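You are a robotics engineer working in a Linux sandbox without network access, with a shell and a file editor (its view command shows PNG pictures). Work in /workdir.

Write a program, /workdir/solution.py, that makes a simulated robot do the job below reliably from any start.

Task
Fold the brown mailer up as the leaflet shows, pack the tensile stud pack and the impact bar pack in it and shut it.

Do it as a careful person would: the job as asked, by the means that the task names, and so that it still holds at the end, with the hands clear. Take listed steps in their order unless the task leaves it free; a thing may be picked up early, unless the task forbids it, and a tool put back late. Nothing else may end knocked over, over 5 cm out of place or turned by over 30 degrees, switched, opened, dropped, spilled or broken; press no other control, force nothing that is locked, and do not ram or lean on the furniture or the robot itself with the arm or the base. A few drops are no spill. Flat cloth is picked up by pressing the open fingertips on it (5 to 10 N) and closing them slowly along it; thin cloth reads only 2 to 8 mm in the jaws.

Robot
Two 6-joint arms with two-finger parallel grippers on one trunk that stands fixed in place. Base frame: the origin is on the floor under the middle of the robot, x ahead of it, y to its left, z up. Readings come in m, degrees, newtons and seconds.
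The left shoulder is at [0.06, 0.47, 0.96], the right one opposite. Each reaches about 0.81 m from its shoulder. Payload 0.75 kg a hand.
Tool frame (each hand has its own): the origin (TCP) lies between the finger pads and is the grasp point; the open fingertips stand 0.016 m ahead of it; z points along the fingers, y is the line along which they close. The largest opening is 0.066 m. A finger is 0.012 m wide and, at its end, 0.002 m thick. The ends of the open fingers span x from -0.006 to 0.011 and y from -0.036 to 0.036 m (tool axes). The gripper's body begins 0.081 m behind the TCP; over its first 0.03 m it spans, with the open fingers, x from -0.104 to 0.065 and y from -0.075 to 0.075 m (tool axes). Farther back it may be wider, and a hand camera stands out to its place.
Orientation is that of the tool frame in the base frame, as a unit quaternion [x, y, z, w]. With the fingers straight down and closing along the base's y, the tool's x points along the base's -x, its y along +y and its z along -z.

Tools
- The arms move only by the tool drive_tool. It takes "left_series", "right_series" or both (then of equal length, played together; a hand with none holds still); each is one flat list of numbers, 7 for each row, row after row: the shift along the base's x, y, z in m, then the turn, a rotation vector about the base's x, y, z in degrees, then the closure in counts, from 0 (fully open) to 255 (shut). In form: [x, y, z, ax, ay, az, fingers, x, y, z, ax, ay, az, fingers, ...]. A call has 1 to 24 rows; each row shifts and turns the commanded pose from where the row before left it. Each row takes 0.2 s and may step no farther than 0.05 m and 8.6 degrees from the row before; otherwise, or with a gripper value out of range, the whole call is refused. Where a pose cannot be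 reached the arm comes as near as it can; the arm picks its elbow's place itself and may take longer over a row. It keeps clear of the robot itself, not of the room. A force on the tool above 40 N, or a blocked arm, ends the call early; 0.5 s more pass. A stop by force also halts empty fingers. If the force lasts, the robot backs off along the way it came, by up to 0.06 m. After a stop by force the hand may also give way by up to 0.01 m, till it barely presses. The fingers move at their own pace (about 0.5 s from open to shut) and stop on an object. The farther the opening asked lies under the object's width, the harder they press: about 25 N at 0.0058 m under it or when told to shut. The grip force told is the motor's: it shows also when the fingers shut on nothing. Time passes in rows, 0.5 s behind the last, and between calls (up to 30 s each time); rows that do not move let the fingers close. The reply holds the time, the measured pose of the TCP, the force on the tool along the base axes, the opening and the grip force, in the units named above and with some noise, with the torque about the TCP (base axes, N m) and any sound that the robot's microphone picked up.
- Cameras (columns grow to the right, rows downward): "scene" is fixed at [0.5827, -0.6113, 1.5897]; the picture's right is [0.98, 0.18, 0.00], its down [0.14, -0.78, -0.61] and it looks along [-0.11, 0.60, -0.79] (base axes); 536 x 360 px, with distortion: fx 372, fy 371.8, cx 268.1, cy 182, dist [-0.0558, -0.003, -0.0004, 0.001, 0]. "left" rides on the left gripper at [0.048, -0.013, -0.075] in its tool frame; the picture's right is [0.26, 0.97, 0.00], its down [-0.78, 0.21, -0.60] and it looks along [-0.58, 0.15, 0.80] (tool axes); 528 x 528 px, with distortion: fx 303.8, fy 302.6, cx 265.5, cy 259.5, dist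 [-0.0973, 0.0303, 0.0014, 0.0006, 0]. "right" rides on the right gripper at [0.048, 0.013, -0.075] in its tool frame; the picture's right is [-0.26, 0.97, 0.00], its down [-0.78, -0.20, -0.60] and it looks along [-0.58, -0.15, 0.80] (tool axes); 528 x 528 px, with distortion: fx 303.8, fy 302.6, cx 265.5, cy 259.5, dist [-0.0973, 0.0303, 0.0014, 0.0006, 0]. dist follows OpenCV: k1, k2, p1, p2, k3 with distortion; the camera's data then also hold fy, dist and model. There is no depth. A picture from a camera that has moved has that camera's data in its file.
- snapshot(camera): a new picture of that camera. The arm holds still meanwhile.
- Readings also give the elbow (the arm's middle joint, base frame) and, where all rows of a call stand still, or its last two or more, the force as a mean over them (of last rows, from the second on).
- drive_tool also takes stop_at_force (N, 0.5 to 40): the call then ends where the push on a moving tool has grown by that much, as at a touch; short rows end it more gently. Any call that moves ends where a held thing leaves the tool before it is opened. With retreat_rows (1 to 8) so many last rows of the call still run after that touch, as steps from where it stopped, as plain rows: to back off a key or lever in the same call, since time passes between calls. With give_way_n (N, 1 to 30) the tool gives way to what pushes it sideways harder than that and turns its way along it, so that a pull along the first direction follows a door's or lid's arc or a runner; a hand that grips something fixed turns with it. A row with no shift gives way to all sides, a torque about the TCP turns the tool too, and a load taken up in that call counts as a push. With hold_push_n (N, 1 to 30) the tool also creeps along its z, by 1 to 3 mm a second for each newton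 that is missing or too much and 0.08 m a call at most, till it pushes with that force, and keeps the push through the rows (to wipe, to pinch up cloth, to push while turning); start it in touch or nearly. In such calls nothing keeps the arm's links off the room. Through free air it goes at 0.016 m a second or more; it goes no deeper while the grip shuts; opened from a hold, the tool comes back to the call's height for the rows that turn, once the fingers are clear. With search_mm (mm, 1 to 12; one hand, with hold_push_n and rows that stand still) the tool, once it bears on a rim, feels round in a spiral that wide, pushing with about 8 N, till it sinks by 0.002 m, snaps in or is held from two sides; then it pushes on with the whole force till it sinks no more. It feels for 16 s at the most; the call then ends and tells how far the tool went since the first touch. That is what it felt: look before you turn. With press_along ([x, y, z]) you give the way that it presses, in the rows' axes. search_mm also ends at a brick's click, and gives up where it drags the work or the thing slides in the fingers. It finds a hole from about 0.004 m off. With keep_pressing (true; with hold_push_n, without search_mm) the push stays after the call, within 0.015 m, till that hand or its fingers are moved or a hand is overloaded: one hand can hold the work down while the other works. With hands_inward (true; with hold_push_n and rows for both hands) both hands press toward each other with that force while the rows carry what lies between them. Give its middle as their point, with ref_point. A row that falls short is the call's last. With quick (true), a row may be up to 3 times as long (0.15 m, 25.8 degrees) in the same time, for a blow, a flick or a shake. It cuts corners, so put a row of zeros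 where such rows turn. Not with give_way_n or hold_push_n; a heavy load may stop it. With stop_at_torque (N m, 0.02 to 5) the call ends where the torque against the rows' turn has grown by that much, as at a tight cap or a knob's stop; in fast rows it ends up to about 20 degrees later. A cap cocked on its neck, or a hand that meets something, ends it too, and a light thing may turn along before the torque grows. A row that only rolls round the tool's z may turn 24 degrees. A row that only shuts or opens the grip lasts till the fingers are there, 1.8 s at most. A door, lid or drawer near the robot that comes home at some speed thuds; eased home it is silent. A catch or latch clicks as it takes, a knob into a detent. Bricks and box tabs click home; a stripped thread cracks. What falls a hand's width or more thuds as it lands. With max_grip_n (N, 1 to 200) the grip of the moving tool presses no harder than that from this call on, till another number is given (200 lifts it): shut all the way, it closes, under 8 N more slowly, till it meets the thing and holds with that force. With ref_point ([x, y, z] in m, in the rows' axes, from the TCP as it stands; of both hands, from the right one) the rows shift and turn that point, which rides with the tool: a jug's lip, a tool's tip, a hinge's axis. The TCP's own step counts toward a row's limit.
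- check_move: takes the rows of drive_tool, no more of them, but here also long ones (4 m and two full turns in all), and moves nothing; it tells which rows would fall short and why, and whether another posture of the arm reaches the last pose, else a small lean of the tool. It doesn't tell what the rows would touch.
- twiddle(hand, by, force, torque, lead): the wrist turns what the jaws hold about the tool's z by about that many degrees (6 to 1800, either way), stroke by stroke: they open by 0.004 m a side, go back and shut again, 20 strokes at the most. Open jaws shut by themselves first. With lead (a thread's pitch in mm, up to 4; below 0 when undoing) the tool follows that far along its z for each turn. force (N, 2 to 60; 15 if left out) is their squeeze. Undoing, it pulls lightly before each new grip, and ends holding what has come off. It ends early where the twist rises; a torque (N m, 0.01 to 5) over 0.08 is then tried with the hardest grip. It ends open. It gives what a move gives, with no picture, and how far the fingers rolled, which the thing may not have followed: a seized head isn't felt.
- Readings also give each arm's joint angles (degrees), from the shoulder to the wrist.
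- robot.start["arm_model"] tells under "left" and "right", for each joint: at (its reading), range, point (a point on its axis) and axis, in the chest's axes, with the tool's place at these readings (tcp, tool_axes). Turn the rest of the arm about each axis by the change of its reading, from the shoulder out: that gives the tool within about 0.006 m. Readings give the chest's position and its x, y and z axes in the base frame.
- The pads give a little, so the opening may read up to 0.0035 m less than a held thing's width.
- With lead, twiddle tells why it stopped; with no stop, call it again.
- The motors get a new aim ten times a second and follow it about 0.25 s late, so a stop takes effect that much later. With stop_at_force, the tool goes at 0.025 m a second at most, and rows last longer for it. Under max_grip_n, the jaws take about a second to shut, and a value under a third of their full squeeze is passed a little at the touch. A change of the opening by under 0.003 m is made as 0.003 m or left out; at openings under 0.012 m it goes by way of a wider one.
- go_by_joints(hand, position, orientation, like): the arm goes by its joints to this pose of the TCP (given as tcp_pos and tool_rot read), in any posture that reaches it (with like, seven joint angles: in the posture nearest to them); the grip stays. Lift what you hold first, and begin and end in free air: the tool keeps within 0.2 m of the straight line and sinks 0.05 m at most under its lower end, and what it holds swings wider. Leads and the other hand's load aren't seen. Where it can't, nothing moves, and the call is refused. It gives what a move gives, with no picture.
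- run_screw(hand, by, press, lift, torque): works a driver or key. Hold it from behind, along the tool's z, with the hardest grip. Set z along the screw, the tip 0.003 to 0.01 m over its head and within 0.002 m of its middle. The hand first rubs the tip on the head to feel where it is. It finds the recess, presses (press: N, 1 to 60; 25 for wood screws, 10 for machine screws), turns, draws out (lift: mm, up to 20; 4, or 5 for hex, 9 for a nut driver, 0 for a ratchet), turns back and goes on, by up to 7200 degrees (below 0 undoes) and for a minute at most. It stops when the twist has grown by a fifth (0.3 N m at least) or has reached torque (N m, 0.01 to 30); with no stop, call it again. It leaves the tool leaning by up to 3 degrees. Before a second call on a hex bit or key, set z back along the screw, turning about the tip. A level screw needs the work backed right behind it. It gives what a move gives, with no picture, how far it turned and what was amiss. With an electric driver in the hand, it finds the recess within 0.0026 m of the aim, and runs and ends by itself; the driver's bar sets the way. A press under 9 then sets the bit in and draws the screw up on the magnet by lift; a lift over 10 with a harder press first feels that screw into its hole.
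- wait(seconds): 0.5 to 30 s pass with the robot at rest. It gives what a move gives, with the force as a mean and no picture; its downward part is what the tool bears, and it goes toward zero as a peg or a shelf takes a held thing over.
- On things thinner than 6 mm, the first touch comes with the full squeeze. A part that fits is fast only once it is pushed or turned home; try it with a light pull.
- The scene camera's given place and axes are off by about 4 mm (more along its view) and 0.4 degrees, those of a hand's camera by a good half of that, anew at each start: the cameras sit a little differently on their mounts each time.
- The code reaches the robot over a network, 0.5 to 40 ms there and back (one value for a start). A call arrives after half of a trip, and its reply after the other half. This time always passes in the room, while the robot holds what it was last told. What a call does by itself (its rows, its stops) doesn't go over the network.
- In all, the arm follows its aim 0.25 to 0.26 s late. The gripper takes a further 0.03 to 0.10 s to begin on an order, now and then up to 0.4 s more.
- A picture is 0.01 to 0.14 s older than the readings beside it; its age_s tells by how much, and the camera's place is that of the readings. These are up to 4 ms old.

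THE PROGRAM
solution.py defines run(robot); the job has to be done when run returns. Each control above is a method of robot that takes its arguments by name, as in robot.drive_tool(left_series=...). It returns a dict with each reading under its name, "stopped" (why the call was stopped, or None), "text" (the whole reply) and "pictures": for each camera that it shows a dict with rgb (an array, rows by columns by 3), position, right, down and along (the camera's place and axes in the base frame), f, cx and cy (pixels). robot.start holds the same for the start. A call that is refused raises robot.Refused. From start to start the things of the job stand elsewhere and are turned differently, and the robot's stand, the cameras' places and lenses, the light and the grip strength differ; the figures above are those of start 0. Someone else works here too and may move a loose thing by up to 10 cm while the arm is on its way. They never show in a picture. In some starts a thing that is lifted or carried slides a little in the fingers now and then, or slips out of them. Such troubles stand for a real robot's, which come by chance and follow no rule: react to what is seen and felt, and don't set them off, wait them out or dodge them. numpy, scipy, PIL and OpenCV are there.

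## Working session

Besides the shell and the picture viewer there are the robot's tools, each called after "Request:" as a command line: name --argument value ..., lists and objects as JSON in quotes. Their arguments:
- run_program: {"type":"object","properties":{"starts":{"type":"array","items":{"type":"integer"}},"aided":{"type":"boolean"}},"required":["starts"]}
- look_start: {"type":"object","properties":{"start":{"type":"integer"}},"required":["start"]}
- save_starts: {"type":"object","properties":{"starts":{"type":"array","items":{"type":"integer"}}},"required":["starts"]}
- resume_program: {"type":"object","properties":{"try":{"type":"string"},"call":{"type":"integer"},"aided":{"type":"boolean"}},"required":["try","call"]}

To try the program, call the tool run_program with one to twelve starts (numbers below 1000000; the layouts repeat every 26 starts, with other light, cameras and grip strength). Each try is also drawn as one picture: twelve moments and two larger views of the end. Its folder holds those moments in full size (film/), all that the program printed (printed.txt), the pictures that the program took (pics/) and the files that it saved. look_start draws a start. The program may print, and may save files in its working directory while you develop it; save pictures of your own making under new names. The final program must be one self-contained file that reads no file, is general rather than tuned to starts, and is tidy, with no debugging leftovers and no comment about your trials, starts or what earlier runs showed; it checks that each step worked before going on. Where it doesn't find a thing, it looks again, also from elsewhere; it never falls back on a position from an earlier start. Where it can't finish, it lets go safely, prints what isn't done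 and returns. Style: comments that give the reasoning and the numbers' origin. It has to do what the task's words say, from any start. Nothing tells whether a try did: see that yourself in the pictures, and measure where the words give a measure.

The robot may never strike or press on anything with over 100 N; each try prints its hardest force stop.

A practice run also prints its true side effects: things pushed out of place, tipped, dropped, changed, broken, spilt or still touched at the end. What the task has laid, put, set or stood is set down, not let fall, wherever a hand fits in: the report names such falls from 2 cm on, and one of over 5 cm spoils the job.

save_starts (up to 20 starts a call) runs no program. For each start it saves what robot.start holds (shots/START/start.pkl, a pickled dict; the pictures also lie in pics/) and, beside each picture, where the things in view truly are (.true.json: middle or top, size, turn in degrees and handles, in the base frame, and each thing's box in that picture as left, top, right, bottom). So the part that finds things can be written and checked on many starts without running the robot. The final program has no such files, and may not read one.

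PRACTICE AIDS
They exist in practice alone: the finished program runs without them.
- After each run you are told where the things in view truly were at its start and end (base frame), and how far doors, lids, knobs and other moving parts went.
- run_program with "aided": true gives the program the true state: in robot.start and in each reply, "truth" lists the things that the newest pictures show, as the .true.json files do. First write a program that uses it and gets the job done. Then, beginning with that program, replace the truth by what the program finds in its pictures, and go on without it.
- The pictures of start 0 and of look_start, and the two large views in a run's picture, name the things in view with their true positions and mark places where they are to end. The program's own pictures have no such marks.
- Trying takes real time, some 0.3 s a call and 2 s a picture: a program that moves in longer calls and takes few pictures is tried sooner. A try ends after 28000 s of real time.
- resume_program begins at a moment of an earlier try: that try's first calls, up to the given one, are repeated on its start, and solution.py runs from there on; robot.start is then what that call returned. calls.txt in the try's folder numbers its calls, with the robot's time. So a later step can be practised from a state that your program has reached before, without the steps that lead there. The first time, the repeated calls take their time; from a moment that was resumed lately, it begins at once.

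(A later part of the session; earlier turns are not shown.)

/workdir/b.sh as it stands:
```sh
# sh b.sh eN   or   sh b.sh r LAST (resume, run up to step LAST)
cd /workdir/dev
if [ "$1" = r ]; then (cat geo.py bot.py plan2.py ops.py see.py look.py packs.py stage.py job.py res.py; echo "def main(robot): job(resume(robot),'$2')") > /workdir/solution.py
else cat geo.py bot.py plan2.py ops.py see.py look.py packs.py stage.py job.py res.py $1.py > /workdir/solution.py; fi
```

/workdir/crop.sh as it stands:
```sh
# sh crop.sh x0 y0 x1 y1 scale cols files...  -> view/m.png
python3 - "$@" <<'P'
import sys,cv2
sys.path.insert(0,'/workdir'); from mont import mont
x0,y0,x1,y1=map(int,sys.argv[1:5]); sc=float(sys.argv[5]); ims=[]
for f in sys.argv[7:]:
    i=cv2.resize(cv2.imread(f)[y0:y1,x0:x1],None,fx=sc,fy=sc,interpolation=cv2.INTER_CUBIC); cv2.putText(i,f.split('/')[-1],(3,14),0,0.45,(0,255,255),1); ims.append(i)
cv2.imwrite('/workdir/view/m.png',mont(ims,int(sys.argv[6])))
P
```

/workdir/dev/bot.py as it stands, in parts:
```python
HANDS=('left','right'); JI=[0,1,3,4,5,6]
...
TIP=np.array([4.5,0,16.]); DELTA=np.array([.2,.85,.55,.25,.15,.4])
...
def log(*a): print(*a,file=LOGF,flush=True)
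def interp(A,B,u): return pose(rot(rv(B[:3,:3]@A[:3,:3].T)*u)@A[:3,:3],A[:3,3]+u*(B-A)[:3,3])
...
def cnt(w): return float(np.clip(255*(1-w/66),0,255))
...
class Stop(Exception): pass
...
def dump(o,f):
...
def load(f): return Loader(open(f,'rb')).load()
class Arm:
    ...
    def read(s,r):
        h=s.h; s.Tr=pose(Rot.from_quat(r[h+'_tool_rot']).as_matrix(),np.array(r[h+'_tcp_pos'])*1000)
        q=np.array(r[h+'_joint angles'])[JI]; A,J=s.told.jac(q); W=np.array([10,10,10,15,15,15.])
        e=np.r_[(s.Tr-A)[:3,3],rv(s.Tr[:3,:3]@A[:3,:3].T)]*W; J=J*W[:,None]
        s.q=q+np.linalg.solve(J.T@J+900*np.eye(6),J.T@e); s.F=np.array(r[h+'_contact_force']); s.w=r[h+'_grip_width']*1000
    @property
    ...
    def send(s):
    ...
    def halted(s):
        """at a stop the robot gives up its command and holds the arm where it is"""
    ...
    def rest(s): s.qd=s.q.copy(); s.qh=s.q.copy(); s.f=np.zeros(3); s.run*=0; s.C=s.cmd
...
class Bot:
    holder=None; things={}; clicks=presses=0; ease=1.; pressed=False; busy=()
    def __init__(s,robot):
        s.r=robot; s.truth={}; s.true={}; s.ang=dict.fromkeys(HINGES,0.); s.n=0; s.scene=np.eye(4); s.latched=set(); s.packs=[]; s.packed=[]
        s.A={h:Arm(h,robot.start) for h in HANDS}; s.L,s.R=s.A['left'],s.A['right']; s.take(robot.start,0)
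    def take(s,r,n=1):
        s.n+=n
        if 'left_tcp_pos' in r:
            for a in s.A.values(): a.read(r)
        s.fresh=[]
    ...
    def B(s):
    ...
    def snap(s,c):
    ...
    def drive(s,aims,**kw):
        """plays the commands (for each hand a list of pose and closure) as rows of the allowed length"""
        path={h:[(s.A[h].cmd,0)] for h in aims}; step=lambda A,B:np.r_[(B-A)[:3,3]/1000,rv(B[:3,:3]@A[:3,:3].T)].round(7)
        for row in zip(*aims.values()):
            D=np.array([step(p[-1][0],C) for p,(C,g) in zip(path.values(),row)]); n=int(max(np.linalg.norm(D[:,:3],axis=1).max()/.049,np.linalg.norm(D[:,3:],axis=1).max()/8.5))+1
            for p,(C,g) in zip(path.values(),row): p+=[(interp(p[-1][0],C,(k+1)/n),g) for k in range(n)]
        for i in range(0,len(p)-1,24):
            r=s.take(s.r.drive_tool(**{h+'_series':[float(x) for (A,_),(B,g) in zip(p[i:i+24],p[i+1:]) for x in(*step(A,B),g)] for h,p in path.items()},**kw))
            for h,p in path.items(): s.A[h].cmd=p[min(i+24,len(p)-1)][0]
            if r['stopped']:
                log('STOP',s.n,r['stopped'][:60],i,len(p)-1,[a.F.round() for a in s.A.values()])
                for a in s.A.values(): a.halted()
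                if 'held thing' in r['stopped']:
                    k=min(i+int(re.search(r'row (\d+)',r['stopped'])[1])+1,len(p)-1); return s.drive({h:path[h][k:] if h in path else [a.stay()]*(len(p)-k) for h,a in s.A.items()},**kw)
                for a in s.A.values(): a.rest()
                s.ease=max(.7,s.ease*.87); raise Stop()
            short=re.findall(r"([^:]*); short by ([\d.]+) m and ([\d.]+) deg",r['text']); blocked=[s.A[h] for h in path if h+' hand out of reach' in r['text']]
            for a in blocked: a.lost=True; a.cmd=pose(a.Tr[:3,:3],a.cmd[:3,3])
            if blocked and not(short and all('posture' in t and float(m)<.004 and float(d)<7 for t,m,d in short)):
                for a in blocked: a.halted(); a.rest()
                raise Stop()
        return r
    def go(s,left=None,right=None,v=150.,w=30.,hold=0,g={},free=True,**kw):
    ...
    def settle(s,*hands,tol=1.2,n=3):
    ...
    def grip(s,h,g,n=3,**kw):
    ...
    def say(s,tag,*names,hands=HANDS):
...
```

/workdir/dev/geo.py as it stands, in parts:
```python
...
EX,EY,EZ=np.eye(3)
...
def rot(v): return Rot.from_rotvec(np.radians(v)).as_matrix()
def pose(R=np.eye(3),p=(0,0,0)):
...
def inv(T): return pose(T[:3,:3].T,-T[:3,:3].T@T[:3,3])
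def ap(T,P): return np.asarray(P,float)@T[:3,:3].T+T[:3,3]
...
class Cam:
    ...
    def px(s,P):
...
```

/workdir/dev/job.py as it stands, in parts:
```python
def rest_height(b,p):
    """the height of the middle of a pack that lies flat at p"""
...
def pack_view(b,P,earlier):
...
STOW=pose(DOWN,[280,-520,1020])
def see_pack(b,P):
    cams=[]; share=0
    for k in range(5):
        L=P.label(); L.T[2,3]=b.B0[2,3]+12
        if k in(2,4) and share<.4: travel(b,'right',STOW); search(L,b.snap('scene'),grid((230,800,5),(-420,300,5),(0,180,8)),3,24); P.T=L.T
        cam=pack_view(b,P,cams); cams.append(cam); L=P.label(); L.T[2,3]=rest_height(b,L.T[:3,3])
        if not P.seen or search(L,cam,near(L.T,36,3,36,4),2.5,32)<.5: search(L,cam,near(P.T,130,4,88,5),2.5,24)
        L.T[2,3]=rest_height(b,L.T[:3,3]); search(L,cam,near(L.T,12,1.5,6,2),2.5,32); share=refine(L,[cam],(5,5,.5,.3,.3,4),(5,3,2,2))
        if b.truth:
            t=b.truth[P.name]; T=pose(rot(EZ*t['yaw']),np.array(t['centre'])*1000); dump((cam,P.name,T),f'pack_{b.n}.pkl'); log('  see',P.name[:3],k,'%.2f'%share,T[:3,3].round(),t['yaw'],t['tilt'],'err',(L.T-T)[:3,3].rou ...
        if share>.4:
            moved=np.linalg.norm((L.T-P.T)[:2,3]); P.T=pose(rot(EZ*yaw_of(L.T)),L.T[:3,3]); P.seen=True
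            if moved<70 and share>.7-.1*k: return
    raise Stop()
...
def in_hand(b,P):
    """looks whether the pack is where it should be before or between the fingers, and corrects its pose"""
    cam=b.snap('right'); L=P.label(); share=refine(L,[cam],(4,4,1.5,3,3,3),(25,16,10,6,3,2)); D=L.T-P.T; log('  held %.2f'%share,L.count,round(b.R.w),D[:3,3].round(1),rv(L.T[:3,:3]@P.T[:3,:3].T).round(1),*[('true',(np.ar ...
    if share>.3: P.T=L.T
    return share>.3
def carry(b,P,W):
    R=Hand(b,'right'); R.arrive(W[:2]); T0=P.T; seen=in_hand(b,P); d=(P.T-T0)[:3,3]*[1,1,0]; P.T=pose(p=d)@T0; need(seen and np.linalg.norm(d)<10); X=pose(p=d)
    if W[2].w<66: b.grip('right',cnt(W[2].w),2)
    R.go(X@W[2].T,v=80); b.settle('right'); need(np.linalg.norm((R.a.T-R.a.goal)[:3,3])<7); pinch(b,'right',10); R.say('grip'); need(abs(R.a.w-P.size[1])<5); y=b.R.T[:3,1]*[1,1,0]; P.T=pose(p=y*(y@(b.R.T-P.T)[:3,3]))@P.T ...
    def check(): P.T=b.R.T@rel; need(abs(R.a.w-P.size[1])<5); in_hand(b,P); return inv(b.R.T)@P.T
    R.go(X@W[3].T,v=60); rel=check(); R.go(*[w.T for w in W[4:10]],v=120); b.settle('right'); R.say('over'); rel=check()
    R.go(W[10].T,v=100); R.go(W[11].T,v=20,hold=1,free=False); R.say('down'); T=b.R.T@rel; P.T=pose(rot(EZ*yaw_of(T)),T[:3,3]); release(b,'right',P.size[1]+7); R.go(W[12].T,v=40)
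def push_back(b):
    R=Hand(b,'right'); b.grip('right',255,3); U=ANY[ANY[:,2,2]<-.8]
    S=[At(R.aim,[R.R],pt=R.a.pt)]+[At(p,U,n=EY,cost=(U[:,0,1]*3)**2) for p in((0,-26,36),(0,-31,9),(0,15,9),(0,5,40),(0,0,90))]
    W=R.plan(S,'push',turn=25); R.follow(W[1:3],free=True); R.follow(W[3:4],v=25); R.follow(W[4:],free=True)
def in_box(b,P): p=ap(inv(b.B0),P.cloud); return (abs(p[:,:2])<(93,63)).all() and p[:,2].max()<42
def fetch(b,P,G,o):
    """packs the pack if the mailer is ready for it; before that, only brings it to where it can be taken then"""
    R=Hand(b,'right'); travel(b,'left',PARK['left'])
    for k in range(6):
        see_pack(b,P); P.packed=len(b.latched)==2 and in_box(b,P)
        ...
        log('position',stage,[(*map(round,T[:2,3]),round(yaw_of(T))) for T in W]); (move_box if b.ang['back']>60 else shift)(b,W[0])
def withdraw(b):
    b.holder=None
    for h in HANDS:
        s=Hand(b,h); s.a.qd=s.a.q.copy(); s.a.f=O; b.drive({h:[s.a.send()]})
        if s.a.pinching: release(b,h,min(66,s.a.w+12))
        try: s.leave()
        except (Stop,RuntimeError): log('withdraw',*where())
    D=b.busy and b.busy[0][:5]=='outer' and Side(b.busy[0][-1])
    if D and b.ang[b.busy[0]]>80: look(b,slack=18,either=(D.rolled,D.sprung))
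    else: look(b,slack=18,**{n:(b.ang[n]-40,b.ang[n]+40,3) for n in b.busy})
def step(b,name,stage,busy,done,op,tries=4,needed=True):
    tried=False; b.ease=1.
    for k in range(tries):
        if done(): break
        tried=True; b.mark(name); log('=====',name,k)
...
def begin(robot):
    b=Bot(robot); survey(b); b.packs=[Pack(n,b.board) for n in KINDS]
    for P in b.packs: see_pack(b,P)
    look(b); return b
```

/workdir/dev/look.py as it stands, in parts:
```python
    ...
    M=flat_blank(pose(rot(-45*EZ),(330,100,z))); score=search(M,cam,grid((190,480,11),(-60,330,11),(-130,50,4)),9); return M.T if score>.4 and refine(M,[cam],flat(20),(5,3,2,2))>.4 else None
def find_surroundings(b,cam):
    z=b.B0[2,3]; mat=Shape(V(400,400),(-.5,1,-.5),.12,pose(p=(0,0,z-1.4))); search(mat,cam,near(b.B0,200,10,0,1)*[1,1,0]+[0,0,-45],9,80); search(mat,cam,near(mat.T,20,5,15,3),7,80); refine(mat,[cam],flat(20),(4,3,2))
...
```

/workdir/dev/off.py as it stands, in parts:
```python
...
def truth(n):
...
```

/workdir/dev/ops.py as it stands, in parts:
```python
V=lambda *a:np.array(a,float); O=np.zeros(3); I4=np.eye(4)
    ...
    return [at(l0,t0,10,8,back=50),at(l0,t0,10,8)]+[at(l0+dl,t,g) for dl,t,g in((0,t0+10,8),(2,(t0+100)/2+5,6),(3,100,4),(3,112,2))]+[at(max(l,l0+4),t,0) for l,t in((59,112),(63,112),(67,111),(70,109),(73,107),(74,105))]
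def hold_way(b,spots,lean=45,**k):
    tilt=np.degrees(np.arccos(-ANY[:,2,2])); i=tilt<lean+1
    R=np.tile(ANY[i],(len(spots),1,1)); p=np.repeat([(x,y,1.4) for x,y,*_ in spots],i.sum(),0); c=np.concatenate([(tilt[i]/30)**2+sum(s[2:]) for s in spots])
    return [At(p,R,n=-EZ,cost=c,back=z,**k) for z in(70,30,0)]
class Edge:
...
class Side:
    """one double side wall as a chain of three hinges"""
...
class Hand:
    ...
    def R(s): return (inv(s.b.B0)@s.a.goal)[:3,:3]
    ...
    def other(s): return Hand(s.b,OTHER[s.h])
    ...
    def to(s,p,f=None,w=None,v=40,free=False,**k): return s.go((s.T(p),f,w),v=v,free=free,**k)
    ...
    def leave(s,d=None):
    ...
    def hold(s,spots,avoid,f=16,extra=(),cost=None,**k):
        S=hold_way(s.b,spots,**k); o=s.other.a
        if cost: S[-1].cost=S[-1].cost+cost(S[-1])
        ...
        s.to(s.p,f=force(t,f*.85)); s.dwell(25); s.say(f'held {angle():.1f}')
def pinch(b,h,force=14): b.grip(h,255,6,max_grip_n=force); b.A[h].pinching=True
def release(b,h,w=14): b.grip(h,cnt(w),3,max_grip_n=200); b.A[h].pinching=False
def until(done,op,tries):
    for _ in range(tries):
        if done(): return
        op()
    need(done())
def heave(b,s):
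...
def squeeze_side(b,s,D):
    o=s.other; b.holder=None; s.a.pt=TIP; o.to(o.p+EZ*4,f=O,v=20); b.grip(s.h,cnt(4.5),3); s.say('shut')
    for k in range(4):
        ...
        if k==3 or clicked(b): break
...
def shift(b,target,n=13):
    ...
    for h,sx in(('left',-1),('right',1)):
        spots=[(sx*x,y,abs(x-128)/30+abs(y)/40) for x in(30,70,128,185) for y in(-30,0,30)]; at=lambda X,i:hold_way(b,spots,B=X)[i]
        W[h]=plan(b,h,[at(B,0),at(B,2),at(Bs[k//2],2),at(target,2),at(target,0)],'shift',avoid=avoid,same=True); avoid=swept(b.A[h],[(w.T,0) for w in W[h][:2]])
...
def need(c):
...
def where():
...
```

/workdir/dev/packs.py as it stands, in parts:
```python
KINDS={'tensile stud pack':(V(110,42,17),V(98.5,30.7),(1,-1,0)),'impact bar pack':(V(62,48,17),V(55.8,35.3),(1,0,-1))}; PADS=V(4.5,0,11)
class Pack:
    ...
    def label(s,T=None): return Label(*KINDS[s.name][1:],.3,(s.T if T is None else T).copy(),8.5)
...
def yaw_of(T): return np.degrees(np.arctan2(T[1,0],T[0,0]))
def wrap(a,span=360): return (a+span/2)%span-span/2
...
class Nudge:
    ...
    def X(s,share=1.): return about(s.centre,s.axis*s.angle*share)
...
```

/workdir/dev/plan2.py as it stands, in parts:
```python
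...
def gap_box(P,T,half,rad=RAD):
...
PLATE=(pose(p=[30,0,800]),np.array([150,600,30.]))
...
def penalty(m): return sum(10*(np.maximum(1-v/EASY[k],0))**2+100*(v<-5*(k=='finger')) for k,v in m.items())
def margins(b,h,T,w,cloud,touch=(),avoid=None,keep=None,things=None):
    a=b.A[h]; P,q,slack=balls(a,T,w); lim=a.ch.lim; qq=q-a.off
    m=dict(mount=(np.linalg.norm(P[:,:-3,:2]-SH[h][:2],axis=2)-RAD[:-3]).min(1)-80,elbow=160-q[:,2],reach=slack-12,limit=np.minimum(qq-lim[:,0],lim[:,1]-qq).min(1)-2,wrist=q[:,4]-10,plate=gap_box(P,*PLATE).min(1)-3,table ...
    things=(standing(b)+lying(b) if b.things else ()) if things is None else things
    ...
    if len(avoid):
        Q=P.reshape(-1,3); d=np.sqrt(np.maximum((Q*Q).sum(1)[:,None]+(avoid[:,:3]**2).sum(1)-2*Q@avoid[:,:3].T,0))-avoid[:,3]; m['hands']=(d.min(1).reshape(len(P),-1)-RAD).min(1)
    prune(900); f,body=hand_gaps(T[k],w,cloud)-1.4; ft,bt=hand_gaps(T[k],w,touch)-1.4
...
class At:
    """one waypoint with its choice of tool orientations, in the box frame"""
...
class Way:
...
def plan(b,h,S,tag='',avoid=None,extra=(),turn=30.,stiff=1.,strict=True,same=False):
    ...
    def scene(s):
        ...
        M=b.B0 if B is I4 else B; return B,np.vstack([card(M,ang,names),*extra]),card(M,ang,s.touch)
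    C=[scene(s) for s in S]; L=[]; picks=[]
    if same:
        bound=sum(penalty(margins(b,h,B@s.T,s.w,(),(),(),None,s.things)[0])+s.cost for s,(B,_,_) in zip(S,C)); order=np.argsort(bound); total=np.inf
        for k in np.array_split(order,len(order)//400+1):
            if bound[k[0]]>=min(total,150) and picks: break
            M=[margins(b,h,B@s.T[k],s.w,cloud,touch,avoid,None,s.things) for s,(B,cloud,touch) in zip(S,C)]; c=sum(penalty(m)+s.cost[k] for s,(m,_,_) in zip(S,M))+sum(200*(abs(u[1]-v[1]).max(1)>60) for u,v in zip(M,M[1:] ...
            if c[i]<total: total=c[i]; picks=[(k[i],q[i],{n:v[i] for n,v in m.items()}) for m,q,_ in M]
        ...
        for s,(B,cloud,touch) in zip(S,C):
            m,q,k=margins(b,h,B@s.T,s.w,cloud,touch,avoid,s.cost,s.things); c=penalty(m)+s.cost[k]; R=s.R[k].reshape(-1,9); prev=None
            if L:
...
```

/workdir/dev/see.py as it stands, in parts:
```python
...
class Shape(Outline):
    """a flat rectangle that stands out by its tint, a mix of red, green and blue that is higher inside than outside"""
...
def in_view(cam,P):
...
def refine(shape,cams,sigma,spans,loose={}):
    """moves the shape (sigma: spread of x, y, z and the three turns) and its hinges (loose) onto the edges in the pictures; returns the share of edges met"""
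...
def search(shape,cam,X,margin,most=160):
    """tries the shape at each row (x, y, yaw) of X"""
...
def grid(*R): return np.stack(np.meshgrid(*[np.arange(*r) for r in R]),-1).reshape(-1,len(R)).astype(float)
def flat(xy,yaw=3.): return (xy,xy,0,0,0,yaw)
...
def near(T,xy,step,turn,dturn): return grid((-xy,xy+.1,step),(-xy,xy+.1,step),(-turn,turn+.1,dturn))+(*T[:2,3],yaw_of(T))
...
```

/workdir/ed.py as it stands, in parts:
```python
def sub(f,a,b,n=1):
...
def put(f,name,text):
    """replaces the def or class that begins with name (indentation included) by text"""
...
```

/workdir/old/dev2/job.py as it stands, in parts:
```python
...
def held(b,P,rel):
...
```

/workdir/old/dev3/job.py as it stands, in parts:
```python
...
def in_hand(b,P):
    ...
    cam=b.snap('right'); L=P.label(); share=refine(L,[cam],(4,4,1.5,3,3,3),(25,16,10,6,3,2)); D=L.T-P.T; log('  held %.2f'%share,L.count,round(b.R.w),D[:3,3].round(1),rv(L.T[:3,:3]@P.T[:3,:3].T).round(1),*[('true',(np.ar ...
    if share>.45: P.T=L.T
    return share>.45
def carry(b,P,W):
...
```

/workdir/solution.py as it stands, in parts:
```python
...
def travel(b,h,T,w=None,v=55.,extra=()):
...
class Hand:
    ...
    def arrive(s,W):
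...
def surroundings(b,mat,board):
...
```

```bash
cd /workdir; cat > /tmp/e.py <<'EOF'
exec(open('/workdir/ed.py').read())
sub('bot.py','''            short=re.findall(r"([^:]*); short by ([\\d.]+) m and ([\\d.]+) deg",r['text']); blocked=[s.A[h] for h in path if h+' hand out of reach' in r['text']]
            for a in blocked: a.lost=True; a.cmd=pose(a.Tr[:3,:3],a.cmd[:3,3])
            if blocked and not(short and all('posture' in t and float(m)<.004 and float(d)<7 for t,m,d in short)):
                for a in blocked: a.halted(); a.rest()
                raise Stop()
''','''            short=re.findall(r"(left|right) hand out of reach[^(]*\\(row (\\d+): ([^;]*); short by ([\\d.]+) m and ([\\d.]+) deg",r['text'])
            if short:
                k=i+int(short[0][1])
                for h,p in path.items(): s.A[h].cmd=p[k][0]
                for h,_,_,m,d in short:
                    a=s.A[h]; D=step(a.cmd,path[h][k-1][0]); cut=lambda v,most:v*min(1,float(most)/(np.linalg.norm(v)+1e-9)); a.cmd=pose(rot(cut(D[3:],d))@a.cmd[:3,:3],a.cmd[:3,3]+cut(D[:3],m)*1000); a.lost=True
                if all('posture' in t and float(m)<.004 and float(d)<7 for _,_,t,m,d in short): return s.drive({h:p[k+1:] for h,p in path.items()},**kw) if k<len(p)-1 else r
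                for h in path: s.A[h].rest()
                s.shy+=6; raise Stop()
''')
sub('bot.py',"ease=1.; pressed","ease=1.; shy=0; pressed")
sub('plan2.py',"def margins(b,h,T,w,cloud,touch=(),avoid=None,keep=None,things=None):","def margins(b,h,T,w,cloud,touch=(),avoid=None,keep=None,things=None,f=np.zeros(3)):")
sub('plan2.py',"plate=gap_box(P,*PLATE).min(1)-3,","plate=np.min([gap_box(P+u*f,*PLATE).min(1) for u in(0,1)[:1+f.any()]],0)-3-b.shy,")
sub('plan2.py',"m['hands']=(d.min(1).reshape(len(P),-1)-RAD).min(1)","m['hands']=(d.min(1).reshape(len(P),-1)-RAD).min(1)-b.shy/2")
sub('plan2.py',"(),(),(),None,s.things)[0])+s.cost","(),(),(),None,s.things,push(s))[0])+s.cost")
sub('plan2.py',"cloud,touch,avoid,None,s.things) for s","cloud,touch,avoid,None,s.things,push(s)) for s")
sub('plan2.py',"cloud,touch,avoid,s.cost,s.things);","cloud,touch,avoid,s.cost,s.things,push(s));")
sub('plan2.py',"    C=[scene(s) for s in S];","    push=lambda s:b.B0[:3,:3]@s.f*(np.linalg.norm(s.f)>15); C=[scene(s) for s in S];")
sub('ops.py',"    return [At(p,R,n=-EZ,cost=c,back=z,**k) for z in(70,30,0)]","    return [At(p,R,n=-EZ,cost=c,back=z,f=-EZ*f*(z==0),**k) for z in(70,30,0)]")
sub('ops.py',"def hold_way(b,spots,lean=45,**k):","def hold_way(b,spots,lean=45,f=20,**k):")
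sub('ops.py',"S=hold_way(s.b,spots,**k); o=s.other.a","S=hold_way(s.b,spots,f=f,**k); o=s.other.a")
sub('ops.py',"at=lambda X,i:hold_way(b,spots,B=X)[i]","at=lambda X,i:hold_way(b,spots,f=n,B=X)[i]")
sub('plan2.py',"b.B0[:3,:3]@s.f*(np.linalg.norm(s.f)>15)","b.B0[:3,:3]@s.f*(np.linalg.norm(s.f)>11)")
sub('ops.py',"s.a.pt=TIP; o.to(o.p+EZ*4,f=O,v=20); b.grip","s.a.pt=TIP; attempt(o.to,o.p-o.R[:,2]*4+EZ*2,f=O,v=20); b.grip")
sub('ops.py',"def until(done,op,tries):","""def attempt(op,*a,**k):
    try: op(*a,**k); return True
    except (Stop,RuntimeError): log('  attempt',*where()); return False
def until(done,op,tries):""")
put('job.py','def withdraw(','''
def withdraw(b):
    b.holder=None
    def free(s,way):
        s.a.qd=s.a.q.copy(); s.a.f=O; attempt(b.drive,{s.h:[s.a.send()]})
        if s.a.pinching: release(b,s.h,min(66,s.a.w+12))
        s.leave(way)
    stuck=[Hand(b,h) for h in HANDS]
    for way in(None,None,(0,0,60)): stuck=[s for s in stuck if not attempt(free,s,way)]
    D=b.busy and b.busy[0][:5]=='outer' and Side(b.busy[0][-1])
    if D and b.ang[b.busy[0]]>80: how=dict(either=(D.rolled,D.sprung))
    else: how={n:(b.ang[n]-40,b.ang[n]+40,3) for n in b.busy}
    need(any(attempt(look,b,slack=18,**how) for _ in range(3)))
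''')
sub('job.py',"tried=False; b.ease=1.","tried=False; b.ease=1.; b.shy=0")
put('ops.py','def pinch(','''
def pinch(b,h,force=14):
    a=b.A[h]; a.pinching=True; b.grip(h,255,6,max_grip_n=force)
    for _ in range(3):
        if a.squeeze>force*.4: break
        log('  pinch',round(a.w),a.squeeze); b.grip(h,255,3)
''')
sub('bot.py',"s.w=r[h+'_grip_width']*1000","s.w=r[h+'_grip_width']*1000; s.squeeze=r[h+'_grip_force']")
EOF
python /tmp/e.py; ls shots | tr '\n' ' '; ls runs/107_start83/ runs/107_start83/pics | head -40; grep -n "mat \|views\|see " runs/107_start83/log.txt | head; grep -h "^mat" runs/10[0-7]*/log.txt | awk '{for(i=1;i<=NF;i++) if($i=="board") printf "%s ", $(i+1)}'
```

```text
0 1 10 11 12 13 14 15 16 17 18 19 2 20 21 22 23 24 25 26 27 28 29 3 30 31 32 33 34 35 36 37 38 39 4 5 6 7 8 9 runs/107_start83/:
cal.pkl
calls.txt
film
film.png
log.txt
pack_101.pkl
pack_75.pkl
pack_78.pkl
pack_81.pkl
pack_84.pkl
pack_91.pkl
pack_94.pkl
pics
printed.txt
solution.py

runs/107_start83/pics:
000_left.json
000_left.png
000_right.json
000_right.png
000_scene.json
000_scene.png
004_scene.json
004_scene.png
009_left.json
009_left.png
013_left.json
013_left.png
017_left.json
017_left.png
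022_left.json
022_left.png
029_left.json
029_left.png
034_left.json
034_left.png
038_left.json
038_left.png
1:mat [351. 215.] -45 board 0.42 [ 747. -121.] 45
2:views 18 unmoved 0.60 [0.21 0.12]
6:mat [350. 221.] -45 board 0.40 [ 741. -115.] 44
7:  see ten 0 0.98 [616. -78. 756.] -97.0 0 err [-5.4  1.2 -8.8] 0.0 in box [390.  63.  15.] -50
8:  see ten 1 0.61 [616. -78. 756.] -97.0 0 err [-2.9 -0.5 -8.7] 0.5 in box [390.  63.  15.] -50
9:  see imp 0 0.00 [521. -67. 756.] -97.0 0 err [87.4 -8.7 -8.8] -0.3 in box [317.   1.  15.] -50
10:  see imp 1 0.02 [521. -67. 756.] -97.0 0 err [357.2  76.8  -8.8] -23.7 in box [317.   1.  15.] -50
13:  see imp 2 0.12 [521. -67. 756.] -97.0 0 err [347.5 108.   -8.7] -9.8 in box [317.   1.  15.] -50
14:  see imp 3 0.19 [521. -67. 756.] -97.0 0 err [374.4 172.6  -8.6] 71.9 in box [317.   1.  15.] -50
17:  see imp 4 0.21 [521. -67. 756.] -97.0 0 err [303.  106.7  -8.8] -2.2 in box [317.   1.  15.] -50
0.92 0.95 0.95 0.95 0.92 0.91 0.98 0.98 0.98 0.99 0.89 0.91 0.90 0.92 0.94 1.00 0.92 0.92 0.96 0.95 0.99 0.98 0.84 0.80 1.00 1.00 1.00 0.98 0.95 0.96 1.00 1.00 0.42 0.40 0.98 0.96 0.93 0.93 1.00 1.00 0.91 0.97 0.76 0.76 0.67 0.67 0.88 0.89 0.92 0.90 
```

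```bash
cd /workdir; sh crop.sh 0 0 536 360 2 1 runs/107_start83/pics/004_scene.png
```

```text
(no output)
```

View /workdir/view/m.png

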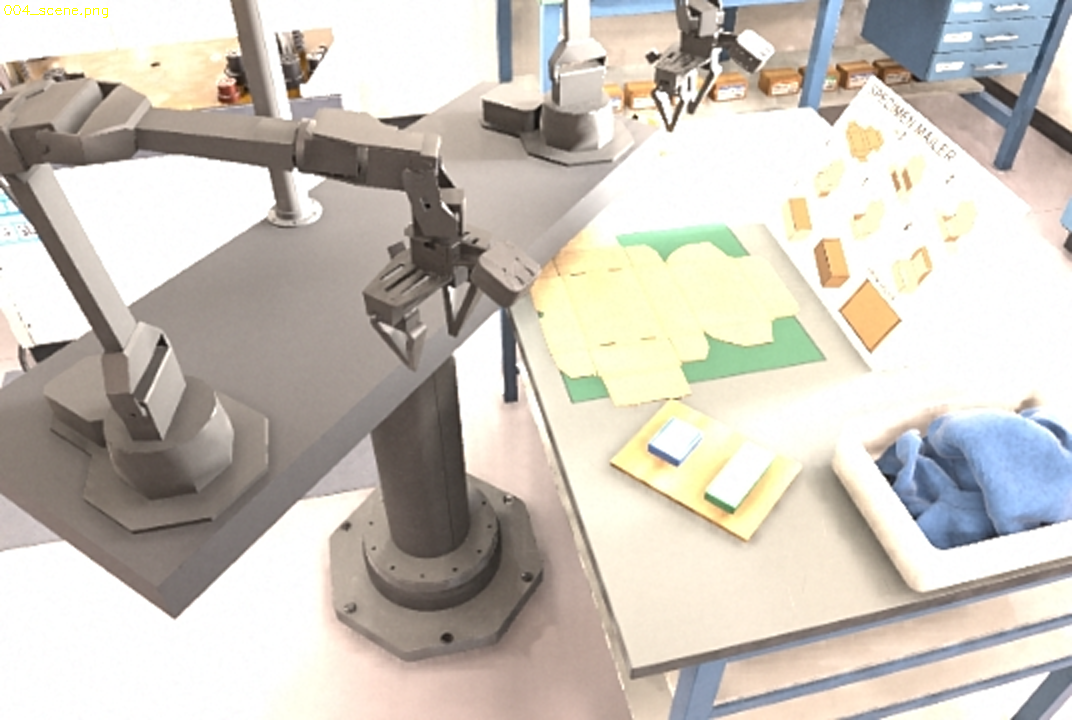

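```bash
cd /workdir; cat > /tmp/t.py <<'EOF'
exec(open('/workdir/dev/off.py').read())
def pic(f):
    d=json.load(open(f+'.json')); d['rgb']=cv2.imread(f+'.png')[...,::-1].copy(); return d
d=pic('/workdir/runs/107_start83/pics/004_scene'); print({k:v for k,v in d.items() if k!='rgb'})
cam=Cam(d); z=741.4
board=Shape(V(150,200),(1,-.5,-.5),.16,pose(p=(0,0,z+6.6)))
print(search(board,cam,grid((500,630,9),(-130,0,9),(0,180,6)),8,60),board.T[:3,3],yaw_of(board.T))
T=board.T.copy(); print(refine(board,[cam],flat(20),(4,3,2)),board.T[:3,3],yaw_of(board.T))
for u,v in((330,232),(350,255),(372,260),(310,250),(380,280),(400,215)): print(cam.rgb[v,u])
im=cv2.resize(cam.rgb,None,fx=3,fy=3)
for p in cam.px(ap(T,board.P)): cv2.circle(im,tuple((p*3+1).astype(int)),1,(255,0,0),-1)
cv2.imwrite('/workdir/view/m.png',im[500:900,850:1350,::-1])
EOF
python /tmp/t.py
```

```text
{'position': [0.7579, -0.8052, 1.575], 'right': [0.85, 0.5268, 0.0], 'down': [0.3538, -0.5709, -0.7409], 'along': [-0.3903, 0.6298, -0.6716], 'f': 420.0, 'cx': 268.1, 'cy': 182.0, 'fy': 419.9, 'dist': [-0.0558, -0.003, -0.0004, 0.001, 0], 'model': 'radial', 'age_s': 0.113}
0.4145644 [545. -85. 748.] 84.0
0.4142857142857143 [542.65 -80.13 748.  ] 83.77838724378988
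[247 198 134]
[255 255 180]
[255 255 197]
[255 255 239]
[251 237 217]
[255 255 252]
```

View /workdir/view/m.png

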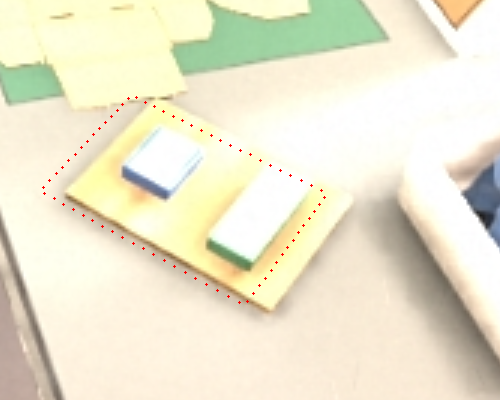

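```bash
cd /workdir; cat > /tmp/t.py <<'EOF'
exec(open('/workdir/dev/off.py').read())
import glob
def pic(f):
    d=json.load(open(f+'.json')); d['rgb']=cv2.imread(f+'.png')[...,::-1].copy(); return d
F={}
for f in sorted(glob.glob('/workdir/runs/*/pics/004_scene.png')): F[int(f.split('start')[1].split('/')[0])]=f[:-4]
for n in range(40): F.setdefault(n,f'/workdir/shots/{n}/pics/000_scene')
mats=pickle.load(open('/workdir/dev/mats.pkl','rb')); X=grid((350,830,9),(-420,170,9),(0,180,6))
for n in sorted(F)[::-1][:34]:
    cam=Cam(pic(F[n])); B,packs,T=truth(n%26); out=[]
    for tint,c in(((1,-.5,-.5),.16),((.6,.4,-1),.2)):
        board=Shape(V(150,200),tint,c,pose(p=(0,0,748))); Y=X[(ap(inv(mats[n%26]),X*[1,1,0])[:,0]>220)&(np.linalg.norm(X[:,:2]-np.mean(packs,0)[:2],axis=1)<60)]
        s=search(board,cam,Y,8,60); r=refine(board,[cam],flat(20),(4,3,2)); out.append('%.2f %.2f %s %d'%(s,r,(board.T[:2,3]-np.mean(packs,0)[:2]).round(),wrap(yaw_of(board.T)-T['tensile stud pack']['yaw'],180)))
    Y=X[(ap(inv(mats[n%26]),X*[1,1,0])[:,0]>220)&(np.linalg.norm(X[:,:2]-np.mean(packs,0)[:2],axis=1)>60)][::3]; s=search(board,cam,Y,8,60)
    print(n,out,'false %.2f'%s,ap(inv(mats[n%26]),np.mean(packs,0))[:2].round())
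EOF
time python /tmp/t.py
```

```text
101 ['0.95 1.00 [14. -5.] 0', '0.95 1.00 [14. -5.] 0'] false 0.53 [361. -38.]
100 ['1.00 1.00 [-7. -6.] 0', '1.00 1.00 [-7. -6.] 0'] false 0.53 [365. -66.]
99 ['0.92 1.00 [  5. -12.] 0', '0.92 1.00 [  4. -11.] 0'] false 0.44 [395. -43.]
96 ['0.67 0.73 [ 7. -6.] 0', '0.69 0.79 [ 7. -6.] 0'] false 0.48 [354.  -9.]
94 ['0.76 0.84 [  4. -10.] 1', '0.75 0.83 [ 3. -9.] 1'] false 0.37 [353. -83.]
92 ['0.91 1.00 [-6. -1.] 0', '0.93 1.00 [-6. -0.] 0'] false 0.58 [389. -46.]
91 ['1.00 1.00 [ 1. -6.] 0', '1.00 1.00 [ 0. -6.] 0'] false 0.53 [ 383. -105.]
85 ['0.98 0.99 [10.  0.] 0', '0.95 1.00 [10.  1.] 0'] false 0.52 [378. -59.]
83 ['0.41 0.41 [-25.  -8.] 0', '0.57 0.60 [-4. -9.] 0'] false 0.31 [354. -54.]
78 ['1.00 1.00 [ 1. -1.] 0', '1.00 1.00 [ 1. -0.] 0'] false 0.54 [382. -91.]
72 ['1.00 1.00 [-4.  0.] 0', '1.00 1.00 [-4.  1.] 0'] false 0.57 [ 347. -113.]
69 ['0.84 0.87 [-5.  0.] 0', '0.82 0.87 [-5.  0.] 0'] false 0.43 [384. -86.]
67 ['0.99 1.00 [-4. -4.] 0', '0.99 1.00 [-4. -4.] 0'] false 0.55 [369. -86.]
63 ['0.96 1.00 [-4. -4.] 0', '0.96 1.00 [-4. -4.] 0'] false 0.49 [391. -96.]
62 ['0.92 0.94 [-14.   2.] 0', '0.94 0.97 [-14.   2.] 0'] false 0.47 [375. -24.]
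61 ['0.94 1.00 [-1.  1.] 0', '0.98 1.00 [-1.  1.] 0'] false 0.55 [380. -97.]
58 ['0.89 0.96 [-9.  6.] 1', '0.87 0.99 [-9.  6.] 1'] false 0.47 [344. -24.]
56 ['0.98 0.97 [2. 7.] 0', '0.98 0.99 [2. 7.] 0'] false 0.46 [385. -47.]
55 ['0.92 0.94 [-9.  4.] 0', '0.94 0.94 [-9.  4.] 0'] false 0.49 [ 335. -105.]
54 ['0.95 0.94 [ 9. -5.] 0', '0.99 1.00 [ 8. -5.] 0'] false 0.55 [ 355. -103.]
53 ['0.92 1.00 [-7. -4.] 0', '0.93 1.00 [-7. -4.] 0'] false 0.51 [375. -85.]
50 ['0.95 0.96 [  3. -16.] 0', '0.97 0.96 [  3. -16.] 0'] false 0.53 [342. -90.]
48 ['0.95 0.94 [-4.  5.] 0', '0.94 0.97 [-4.  5.] 0'] false 0.51 [365. -66.]
42 ['0.80 0.86 [  4. -12.] 0', '0.78 0.81 [  4. -12.] 0'] false 0.37 [353. -83.]
39 ['0.99 1.00 [ 4. -6.] 0', '0.99 1.00 [ 4. -6.] 0'] false 0.50 [ 383. -105.]
38 ['0.63 0.66 [-4. 13.] 1', '0.64 0.63 [-4. 12.] 1'] false 0.43 [383. -39.]
37 ['0.96 1.00 [ 7. -2.] 0', '0.96 1.00 [ 7. -2.] 0'] false 0.47 [391. -96.]
36 ['0.87 0.80 [ 1. -5.] 0', '0.86 0.86 [ 1. -5.] 0'] false 0.48 [375. -24.]
35 ['1.00 1.00 [1. 6.] 0', '1.00 1.00 [1. 6.] 0'] false 0.56 [380. -97.]
34 ['0.92 0.94 [-7. -5.] 0', '0.93 0.96 [-7. -5.] 0'] false 0.56 [394. -63.]
33 ['0.87 0.91 [-7.  4.] 0', '0.86 0.91 [-7.  4.] 0'] false 0.52 [378. -59.]
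32 ['0.89 0.96 [-3.  6.] 0', '0.85 0.94 [-3.  7.] 0'] false 0.44 [344. -24.]
31 ['0.99 1.00 [-0.  3.] 0', '1.00 1.00 [-0.  3.] 0'] false 0.55 [354. -54.]
30 ['0.87 0.87 [ 3. -3.] 0', '0.90 0.90 [ 3. -3.] 0'] false 0.57 [385. -47.]
real	0m31.187s
user	0m31.577s
sys	0m5.301s
```

```bash
cd /workdir; cat > /tmp/t.py <<'EOF'
exec(open('/workdir/dev/off.py').read())
import glob
F=sorted(glob.glob('/workdir/runs/10[0-7]*/pack_*.pkl')); print(len(F)); old=dict(KINDS); names=list(KINDS)
new={names[0]:(*old[names[0]][:2],(.65,-1,.35)),names[1]:(*old[names[1]][:2],(.35,.65,-1))}
res=[]
for f in F[::2]:
    cam,name,T=load(f); row=[]
    if not in_view(cam,T[None,:3,3])[0]: continue
    for K in(old,new):
        KINDS.update(K); L=Pack(name,T).label(); s=search(L,cam,near(T,12,1.5,6,2),2.5,32); r=refine(L,[cam],(5,5,.5,.3,.3,4),(5,3,2,2))
        o=names[1-names.index(name)]; L=Pack(o,T).label(); s2=search(L,cam,near(T,30,3,90,90),2.5,32); r2=refine(L,[cam],(5,5,.5,.3,.3,4),(5,3,2,2)); row+=[s,r,s2,r2]
    res.append((names.index(name),*row))
res=np.array(res)
for k in(0,1): print(names[k]); print(np.percentile(res[res[:,0]==k][:,1:],[0,5,25,50,95,100],axis=0))
EOF
time python /tmp/t.py; grep -h "held" runs/10[3-7]*/log.txt | grep true | awk '{printf "%s ",$2}'; echo; grep -n -B3 -A14 "held thing" runs/107_start100/log.txt | cut -c1-200
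```

```text
258
tensile stud pack
[[ 0.39  0.53 -0.03  0.24  0.39  0.51 -0.42  0.  ]
 [ 0.63  0.58  0.02  0.28  0.62  0.53 -0.31  0.  ]
 [ 0.78  0.76  0.19  0.46  0.78  0.75 -0.21  0.  ]
 [ 0.92  0.91  0.34  0.47  0.91  0.88 -0.13  0.  ]
 [ 1.    1.    0.7   0.49  1.    1.    0.07  0.31]
 [ 1.    1.    0.79  0.6   1.    1.    0.19  0.38]]
impact bar pack
[[ 0.51  0.5   0.04  0.11  0.51  0.49 -0.08  0.  ]
 [ 0.61  0.69  0.06  0.17  0.58  0.63 -0.04  0.  ]
 [ 0.72  0.82  0.13  0.27  0.71  0.79 -0.01  0.  ]
 [ 0.88  0.99  0.18  0.33  0.86  0.99  0.02  0.  ]
 [ 1.    1.    0.41  0.47  1.    1.    0.13  0.24]
 [ 1.    1.    0.46  0.53  1.    1.    0.24  0.38]]
0.88 0.30 0.88 0.76 0.70 1.00 1.00 0.55 0.89 0.89 0.88 1.00 1.00 1.00 0.89 0.65 0.84 0.67 0.89 1.00 0.92 0.95 1.00 0.85 1.00 1.00 1.00 1.00 1.00 0.71 0.92 0.94 0.82 0.97 0.97 1.00 0.81 0.78 0.71 0.84 0.90 0.89 0.88 0.91 0.96 0.89 0.85 1.00 0.89 1.00 0.68 0.93 0.94 0.81 0.84 0.78 1.00 1.00 1.00 0.82 1.00 0.95 1.00 0.89 0.81 1.00 0.95 0.98 1.00 1.00 1.00 0.77 0.96 0.87 0.78 0.91 0.93 0.95 0.88 0.85 0.99 0.78 0.89 0.86 0.90 0.92 0.79 0.99 0.97 0.86 
260-  held 1.00 72 66 [-0.4  0.6 -1.6] [-1.   0.  -0.1] ('true', array([8.4, 3.6, 1.2]), 0)
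261-642 grip w=49 r tip [247.8 185.2  15.5] err [-1.2  1.3 -0.4] P [ 1.5 -2.5  4.5] raw 3 13 box [-2.  9. -0.] -85.0 0
262-  held 0.55 35 50 [ 0.1 -8.5 -0.8] [ 0.9 -0.7 -1.3] ('true', array([  6.6,  13.4, -23.3]), 0)
263:STOP 645 stopped in row 1 (right hand): the held thing left the tool; 0 30 [array([-2.,  0., -1.]), array([-8., -4.,  2.])]
264-  off aim right [ -3.  -2. -13.] 0.7 lost
265-  off aim right [-1. -1. -8.] 0.6 lost
266-  off aim right [-1. -0. -9.] 0.7 lost
267-  off aim right [ -1.  -1. -11.] 0.4 lost
268-650 over w=0 r tip [ 31.3 -20.4  74.1] err [  1.3  -1.4 -10.9] P [11.  -8.3 13.8] raw 5 4 box [-2.  9. -0.] -85.0 0
269-FAILED line 1216, in <lambda> line 1161, in fetch line 1144, in carry line 1143, in check line 724, in need
270-  off aim left [-1.  3. -2.] 0.6 lost
271-  off aim right [  1.  -1. -10.] 0.7 lost
272-663 look 0.95 487 err [ 1.7 -7.9] -0.3 {}
273-MARK imp call 663 t 1203
274-===== imp 1
275-  see imp 0 0.49 [ 589. -171.  756.] -81.0 0 err [-181.9  256.2   -4.7] -3.1 in box [251. 181.  15.] 4
276-  see imp 1 0.47 [ 589. -171.  756.] -81.0 0 err [-182.5  257.1   -4.7] -2.5 in box [251. 181.  15.] 4
277-  see imp 2 0.47 [ 589. -171.  756.] -81.0 0 err [-177.7  256.2   -4.7] -2.5 in box [251. 181.  15.] 4
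real	0m14.686s
user	0m13.985s
sys	0m0.561s
```

```bash
cd /workdir; cat > /tmp/e.py <<'EOF'
exec(open('/workdir/ed.py').read())
sub('packs.py',"V(98.5,30.7),(1,-1,0))","V(98.5,30.7),(.65,-1,.35))"); sub('packs.py',"V(55.8,35.3),(1,0,-1))","V(55.8,35.3),(.35,.65,-1))")
put('look.py','def find_surroundings(','''
def board_shape(T): return Shape(V(150,200),(.6,.4,-1),.16,T@pose(p=-EZ*4))
def find_surroundings(b,cam):
    z=b.B0[2,3]; mat=Shape(V(400,400),(-.5,1,-.5),.12,pose(p=(0,0,z-1.4))); search(mat,cam,near(b.B0,200,10,0,1)*[1,1,0]+[0,0,-45],9,80); search(mat,cam,near(mat.T,20,5,15,3),7,80); refine(mat,[cam],flat(20),(4,3,2))
    board=board_shape(pose(p=(0,0,z+10.6))); X=grid((270,490,8),(-190,90,8),(0,180,6)); X[:,:2]=ap(mat.T,X*[1,1,0])[:,:2]; score=search(board,cam,X,8,60); refine(board,[cam],flat(20),(4,3,2))
    surroundings(b,mat.T,board.T@pose(p=EZ*4)); log('mat',mat.T[:2,3].round(),round(yaw_of(mat.T)),'board %.2f'%score,board.T[:2,3].round(),round(yaw_of(board.T)))
def see_board(b,cam):
    """the board is loose, so its place is checked whenever a hand's camera has most of it in view"""
    board=board_shape(b.board); share=refine(board,[cam],flat(8),(12,8,5,3,2))
    if board.seen<40: return
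    if share<.5: share=(search(board,cam,near(b.board,120,6,36,4),6,60)>.45)*refine(board,[cam],flat(8),(8,5,3,2))
    log('  board %.2f'%share,board.seen,(board.T-b.board)[:2,3].round(1),board.spread[[0,1,5]].round(1))
    if share>.6 and board.spread[:2].max()<1: surroundings(b,b.mat,board.T@pose(p=EZ*4))
''')
put('job.py','def see_pack(','''
def whereabouts(b,P):
    """where to look for a pack that isn't where it was last seen"""
    travel(b,'right',STOW); L=P.label(); L.T[2,3]=b.B0[2,3]+12; X=grid((230,760,5),(-420,300,5),(0,180,8)); m=ap(inv(b.mat),X*[1,1,0]); search(L,b.snap('scene'),X[(m[:,0]<560)&(m[:,1]<150)],3,24); yield L.T
    for u in(0,.5,1): yield interp(b.board,b.B0,u)
def see_pack(b,P):
    cams=[]; found=False; elsewhere=whereabouts(b,P)
    for k in range(7):
        if k>1 and not found: P.T=next(elsewhere,b.board).copy(); P.seen=False; cams=[]
        P.T[2,3]=rest_height(b,P.T[:3,3]); cam=pack_view(b,P,cams); cams.append(cam); see_board(b,cam); L=P.label()
        if not P.seen or search(L,cam,near(L.T,36,3,36,4),2.5,32)<.5: search(L,cam,near(P.T,130,4,88,5),2.5,24)
        L.T[2,3]=rest_height(b,L.T[:3,3]); score=search(L,cam,near(L.T,12,1.5,6,2),2.5,32); share=refine(L,[cam],(5,5,.5,.3,.3,4),(5,3,2,2)); found=score>.3 and share>.42
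        if b.truth:
            t=b.truth[P.name]; T=pose(rot(EZ*t['yaw']),np.array(t['centre'])*1000); dump((cam,P.name,T),f'pack_{b.n}.pkl'); log('  see',P.name[:3],k,'%.2f %.2f'%(score,share),T[:3,3].round(),t['yaw'],t['tilt'],'err',(L.T-T)[:3,3].round(1),round(wrap(yaw_of(L.T)-t['yaw'],180),1),'in box',ap(inv(b.B()),T[:3,3]).round(),round(wrap(t['yaw']-yaw_of(b.B()),180)))
        else: log('  see',P.name[:3],k,'%.2f %.2f'%(score,share),L.T[:3,3].round(),round(yaw_of(L.T)))
        if found:
            moved=np.linalg.norm((L.T-P.T)[:2,3]); P.T=pose(rot(EZ*yaw_of(L.T)),L.T[:3,3]); P.seen=True
            if moved<70 and share>.7-.1*k: return
    raise Stop()
''')
put('job.py','def carry(','''
def carry(b,P,W):
    R=Hand(b,'right'); R.arrive(W[:2]); T0=P.T; seen=in_hand(b,P); d=(P.T-T0)[:3,3]*[1,1,0]; P.T=pose(p=d)@T0; need(seen and np.linalg.norm(d)<10); X=pose(p=d); held=lambda:abs(R.a.w-P.size[1])<5
    if W[2].w<66: b.grip('right',cnt(W[2].w),2)
    R.go(X@W[2].T,v=80); b.settle('right'); need(np.linalg.norm((R.a.T-R.a.goal)[:3,3])<7); pinch(b,'right',10); R.say('grip'); need(held()); y=b.R.T[:3,1]*[1,1,0]; P.T=pose(p=y*(y@(b.R.T-P.T)[:3,3]))@P.T; rel=inv(b.R.T)@P.T
    def check(): P.T=b.R.T@rel; need(held()); in_hand(b,P); return inv(b.R.T)@P.T
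    back=[X@W[3].T,X@W[2].T]; b.carrying=True
    try:
        R.go(X@W[3].T,v=60); rel=check(); R.go(*[w.T for w in W[4:10]],v=120); b.settle('right'); R.say('over'); rel=check(); R.go(W[10].T,v=100); R.go(W[11].T,v=20,hold=1,free=False); R.say('down')
    except (Stop,RuntimeError):
        b.grip('right',255,2); k=3+np.argmin([np.linalg.norm((w.T-R.a.T)[:3,3]) for w in W[3:10]])
        if held(): R.go(*[w.T for w in W[k:3:-1]],X@W[3].T,X@W[2].T,v=60,free=False)
        raise
    finally: b.carrying=False; T=b.R.T@rel; P.T=pose(rot(EZ*yaw_of(T)),T[:3,3])
    release(b,'right',P.size[1]+7); R.go(W[12].T,v=40)
''')
sub('job.py',"    back=[X@W[3].T,X@W[2].T]; b.carrying=True","    b.carrying=True")
sub('bot.py',"if 'held thing' in r['stopped']:","if 'held thing' in r['stopped'] and not s.carrying:")
sub('bot.py',"pressed=False; busy","pressed=carrying=False; busy")
sub('job.py',"    if share>.3: P.T=L.T\n    return share>.3","    if share>.45: P.T=L.T\n    return share>.45")
sub('job.py',"Pack(n,b.board)","Pack(n,b.board.copy())")
EOF
python /tmp/e.py; sh b.sh r imp; python -c "import ast;ast.parse(open('solution.py').read())"; grep MARK runs/107_start100/log.txt | tail -6; grep "MARK back" runs/107_start9[69]/log.txt; grep "MARK side" runs/107_start78/log.txt
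```

```text
MARK wings call 676 t 1228
MARK tuck call 722 t 1346
MARK tuck call 743 t 1378
MARK creased call 764 t 1420
MARK press call 792 t 1468
MARK end call 806 t 1521
runs/107_start96/log.txt:MARK back call 203 t 336
runs/107_start99/log.txt:MARK back call 227 t 386
MARK sideR call 428 t 838
MARK sideL call 513 t 980
MARK sideL call 561 t 1071
MARK sideL call 606 t 1140
MARK sideL call 630 t 1174
```

```bash
cd /workdir; sh b.sh e50; cp -r dev old/dev6
```

```text
(no output)
```

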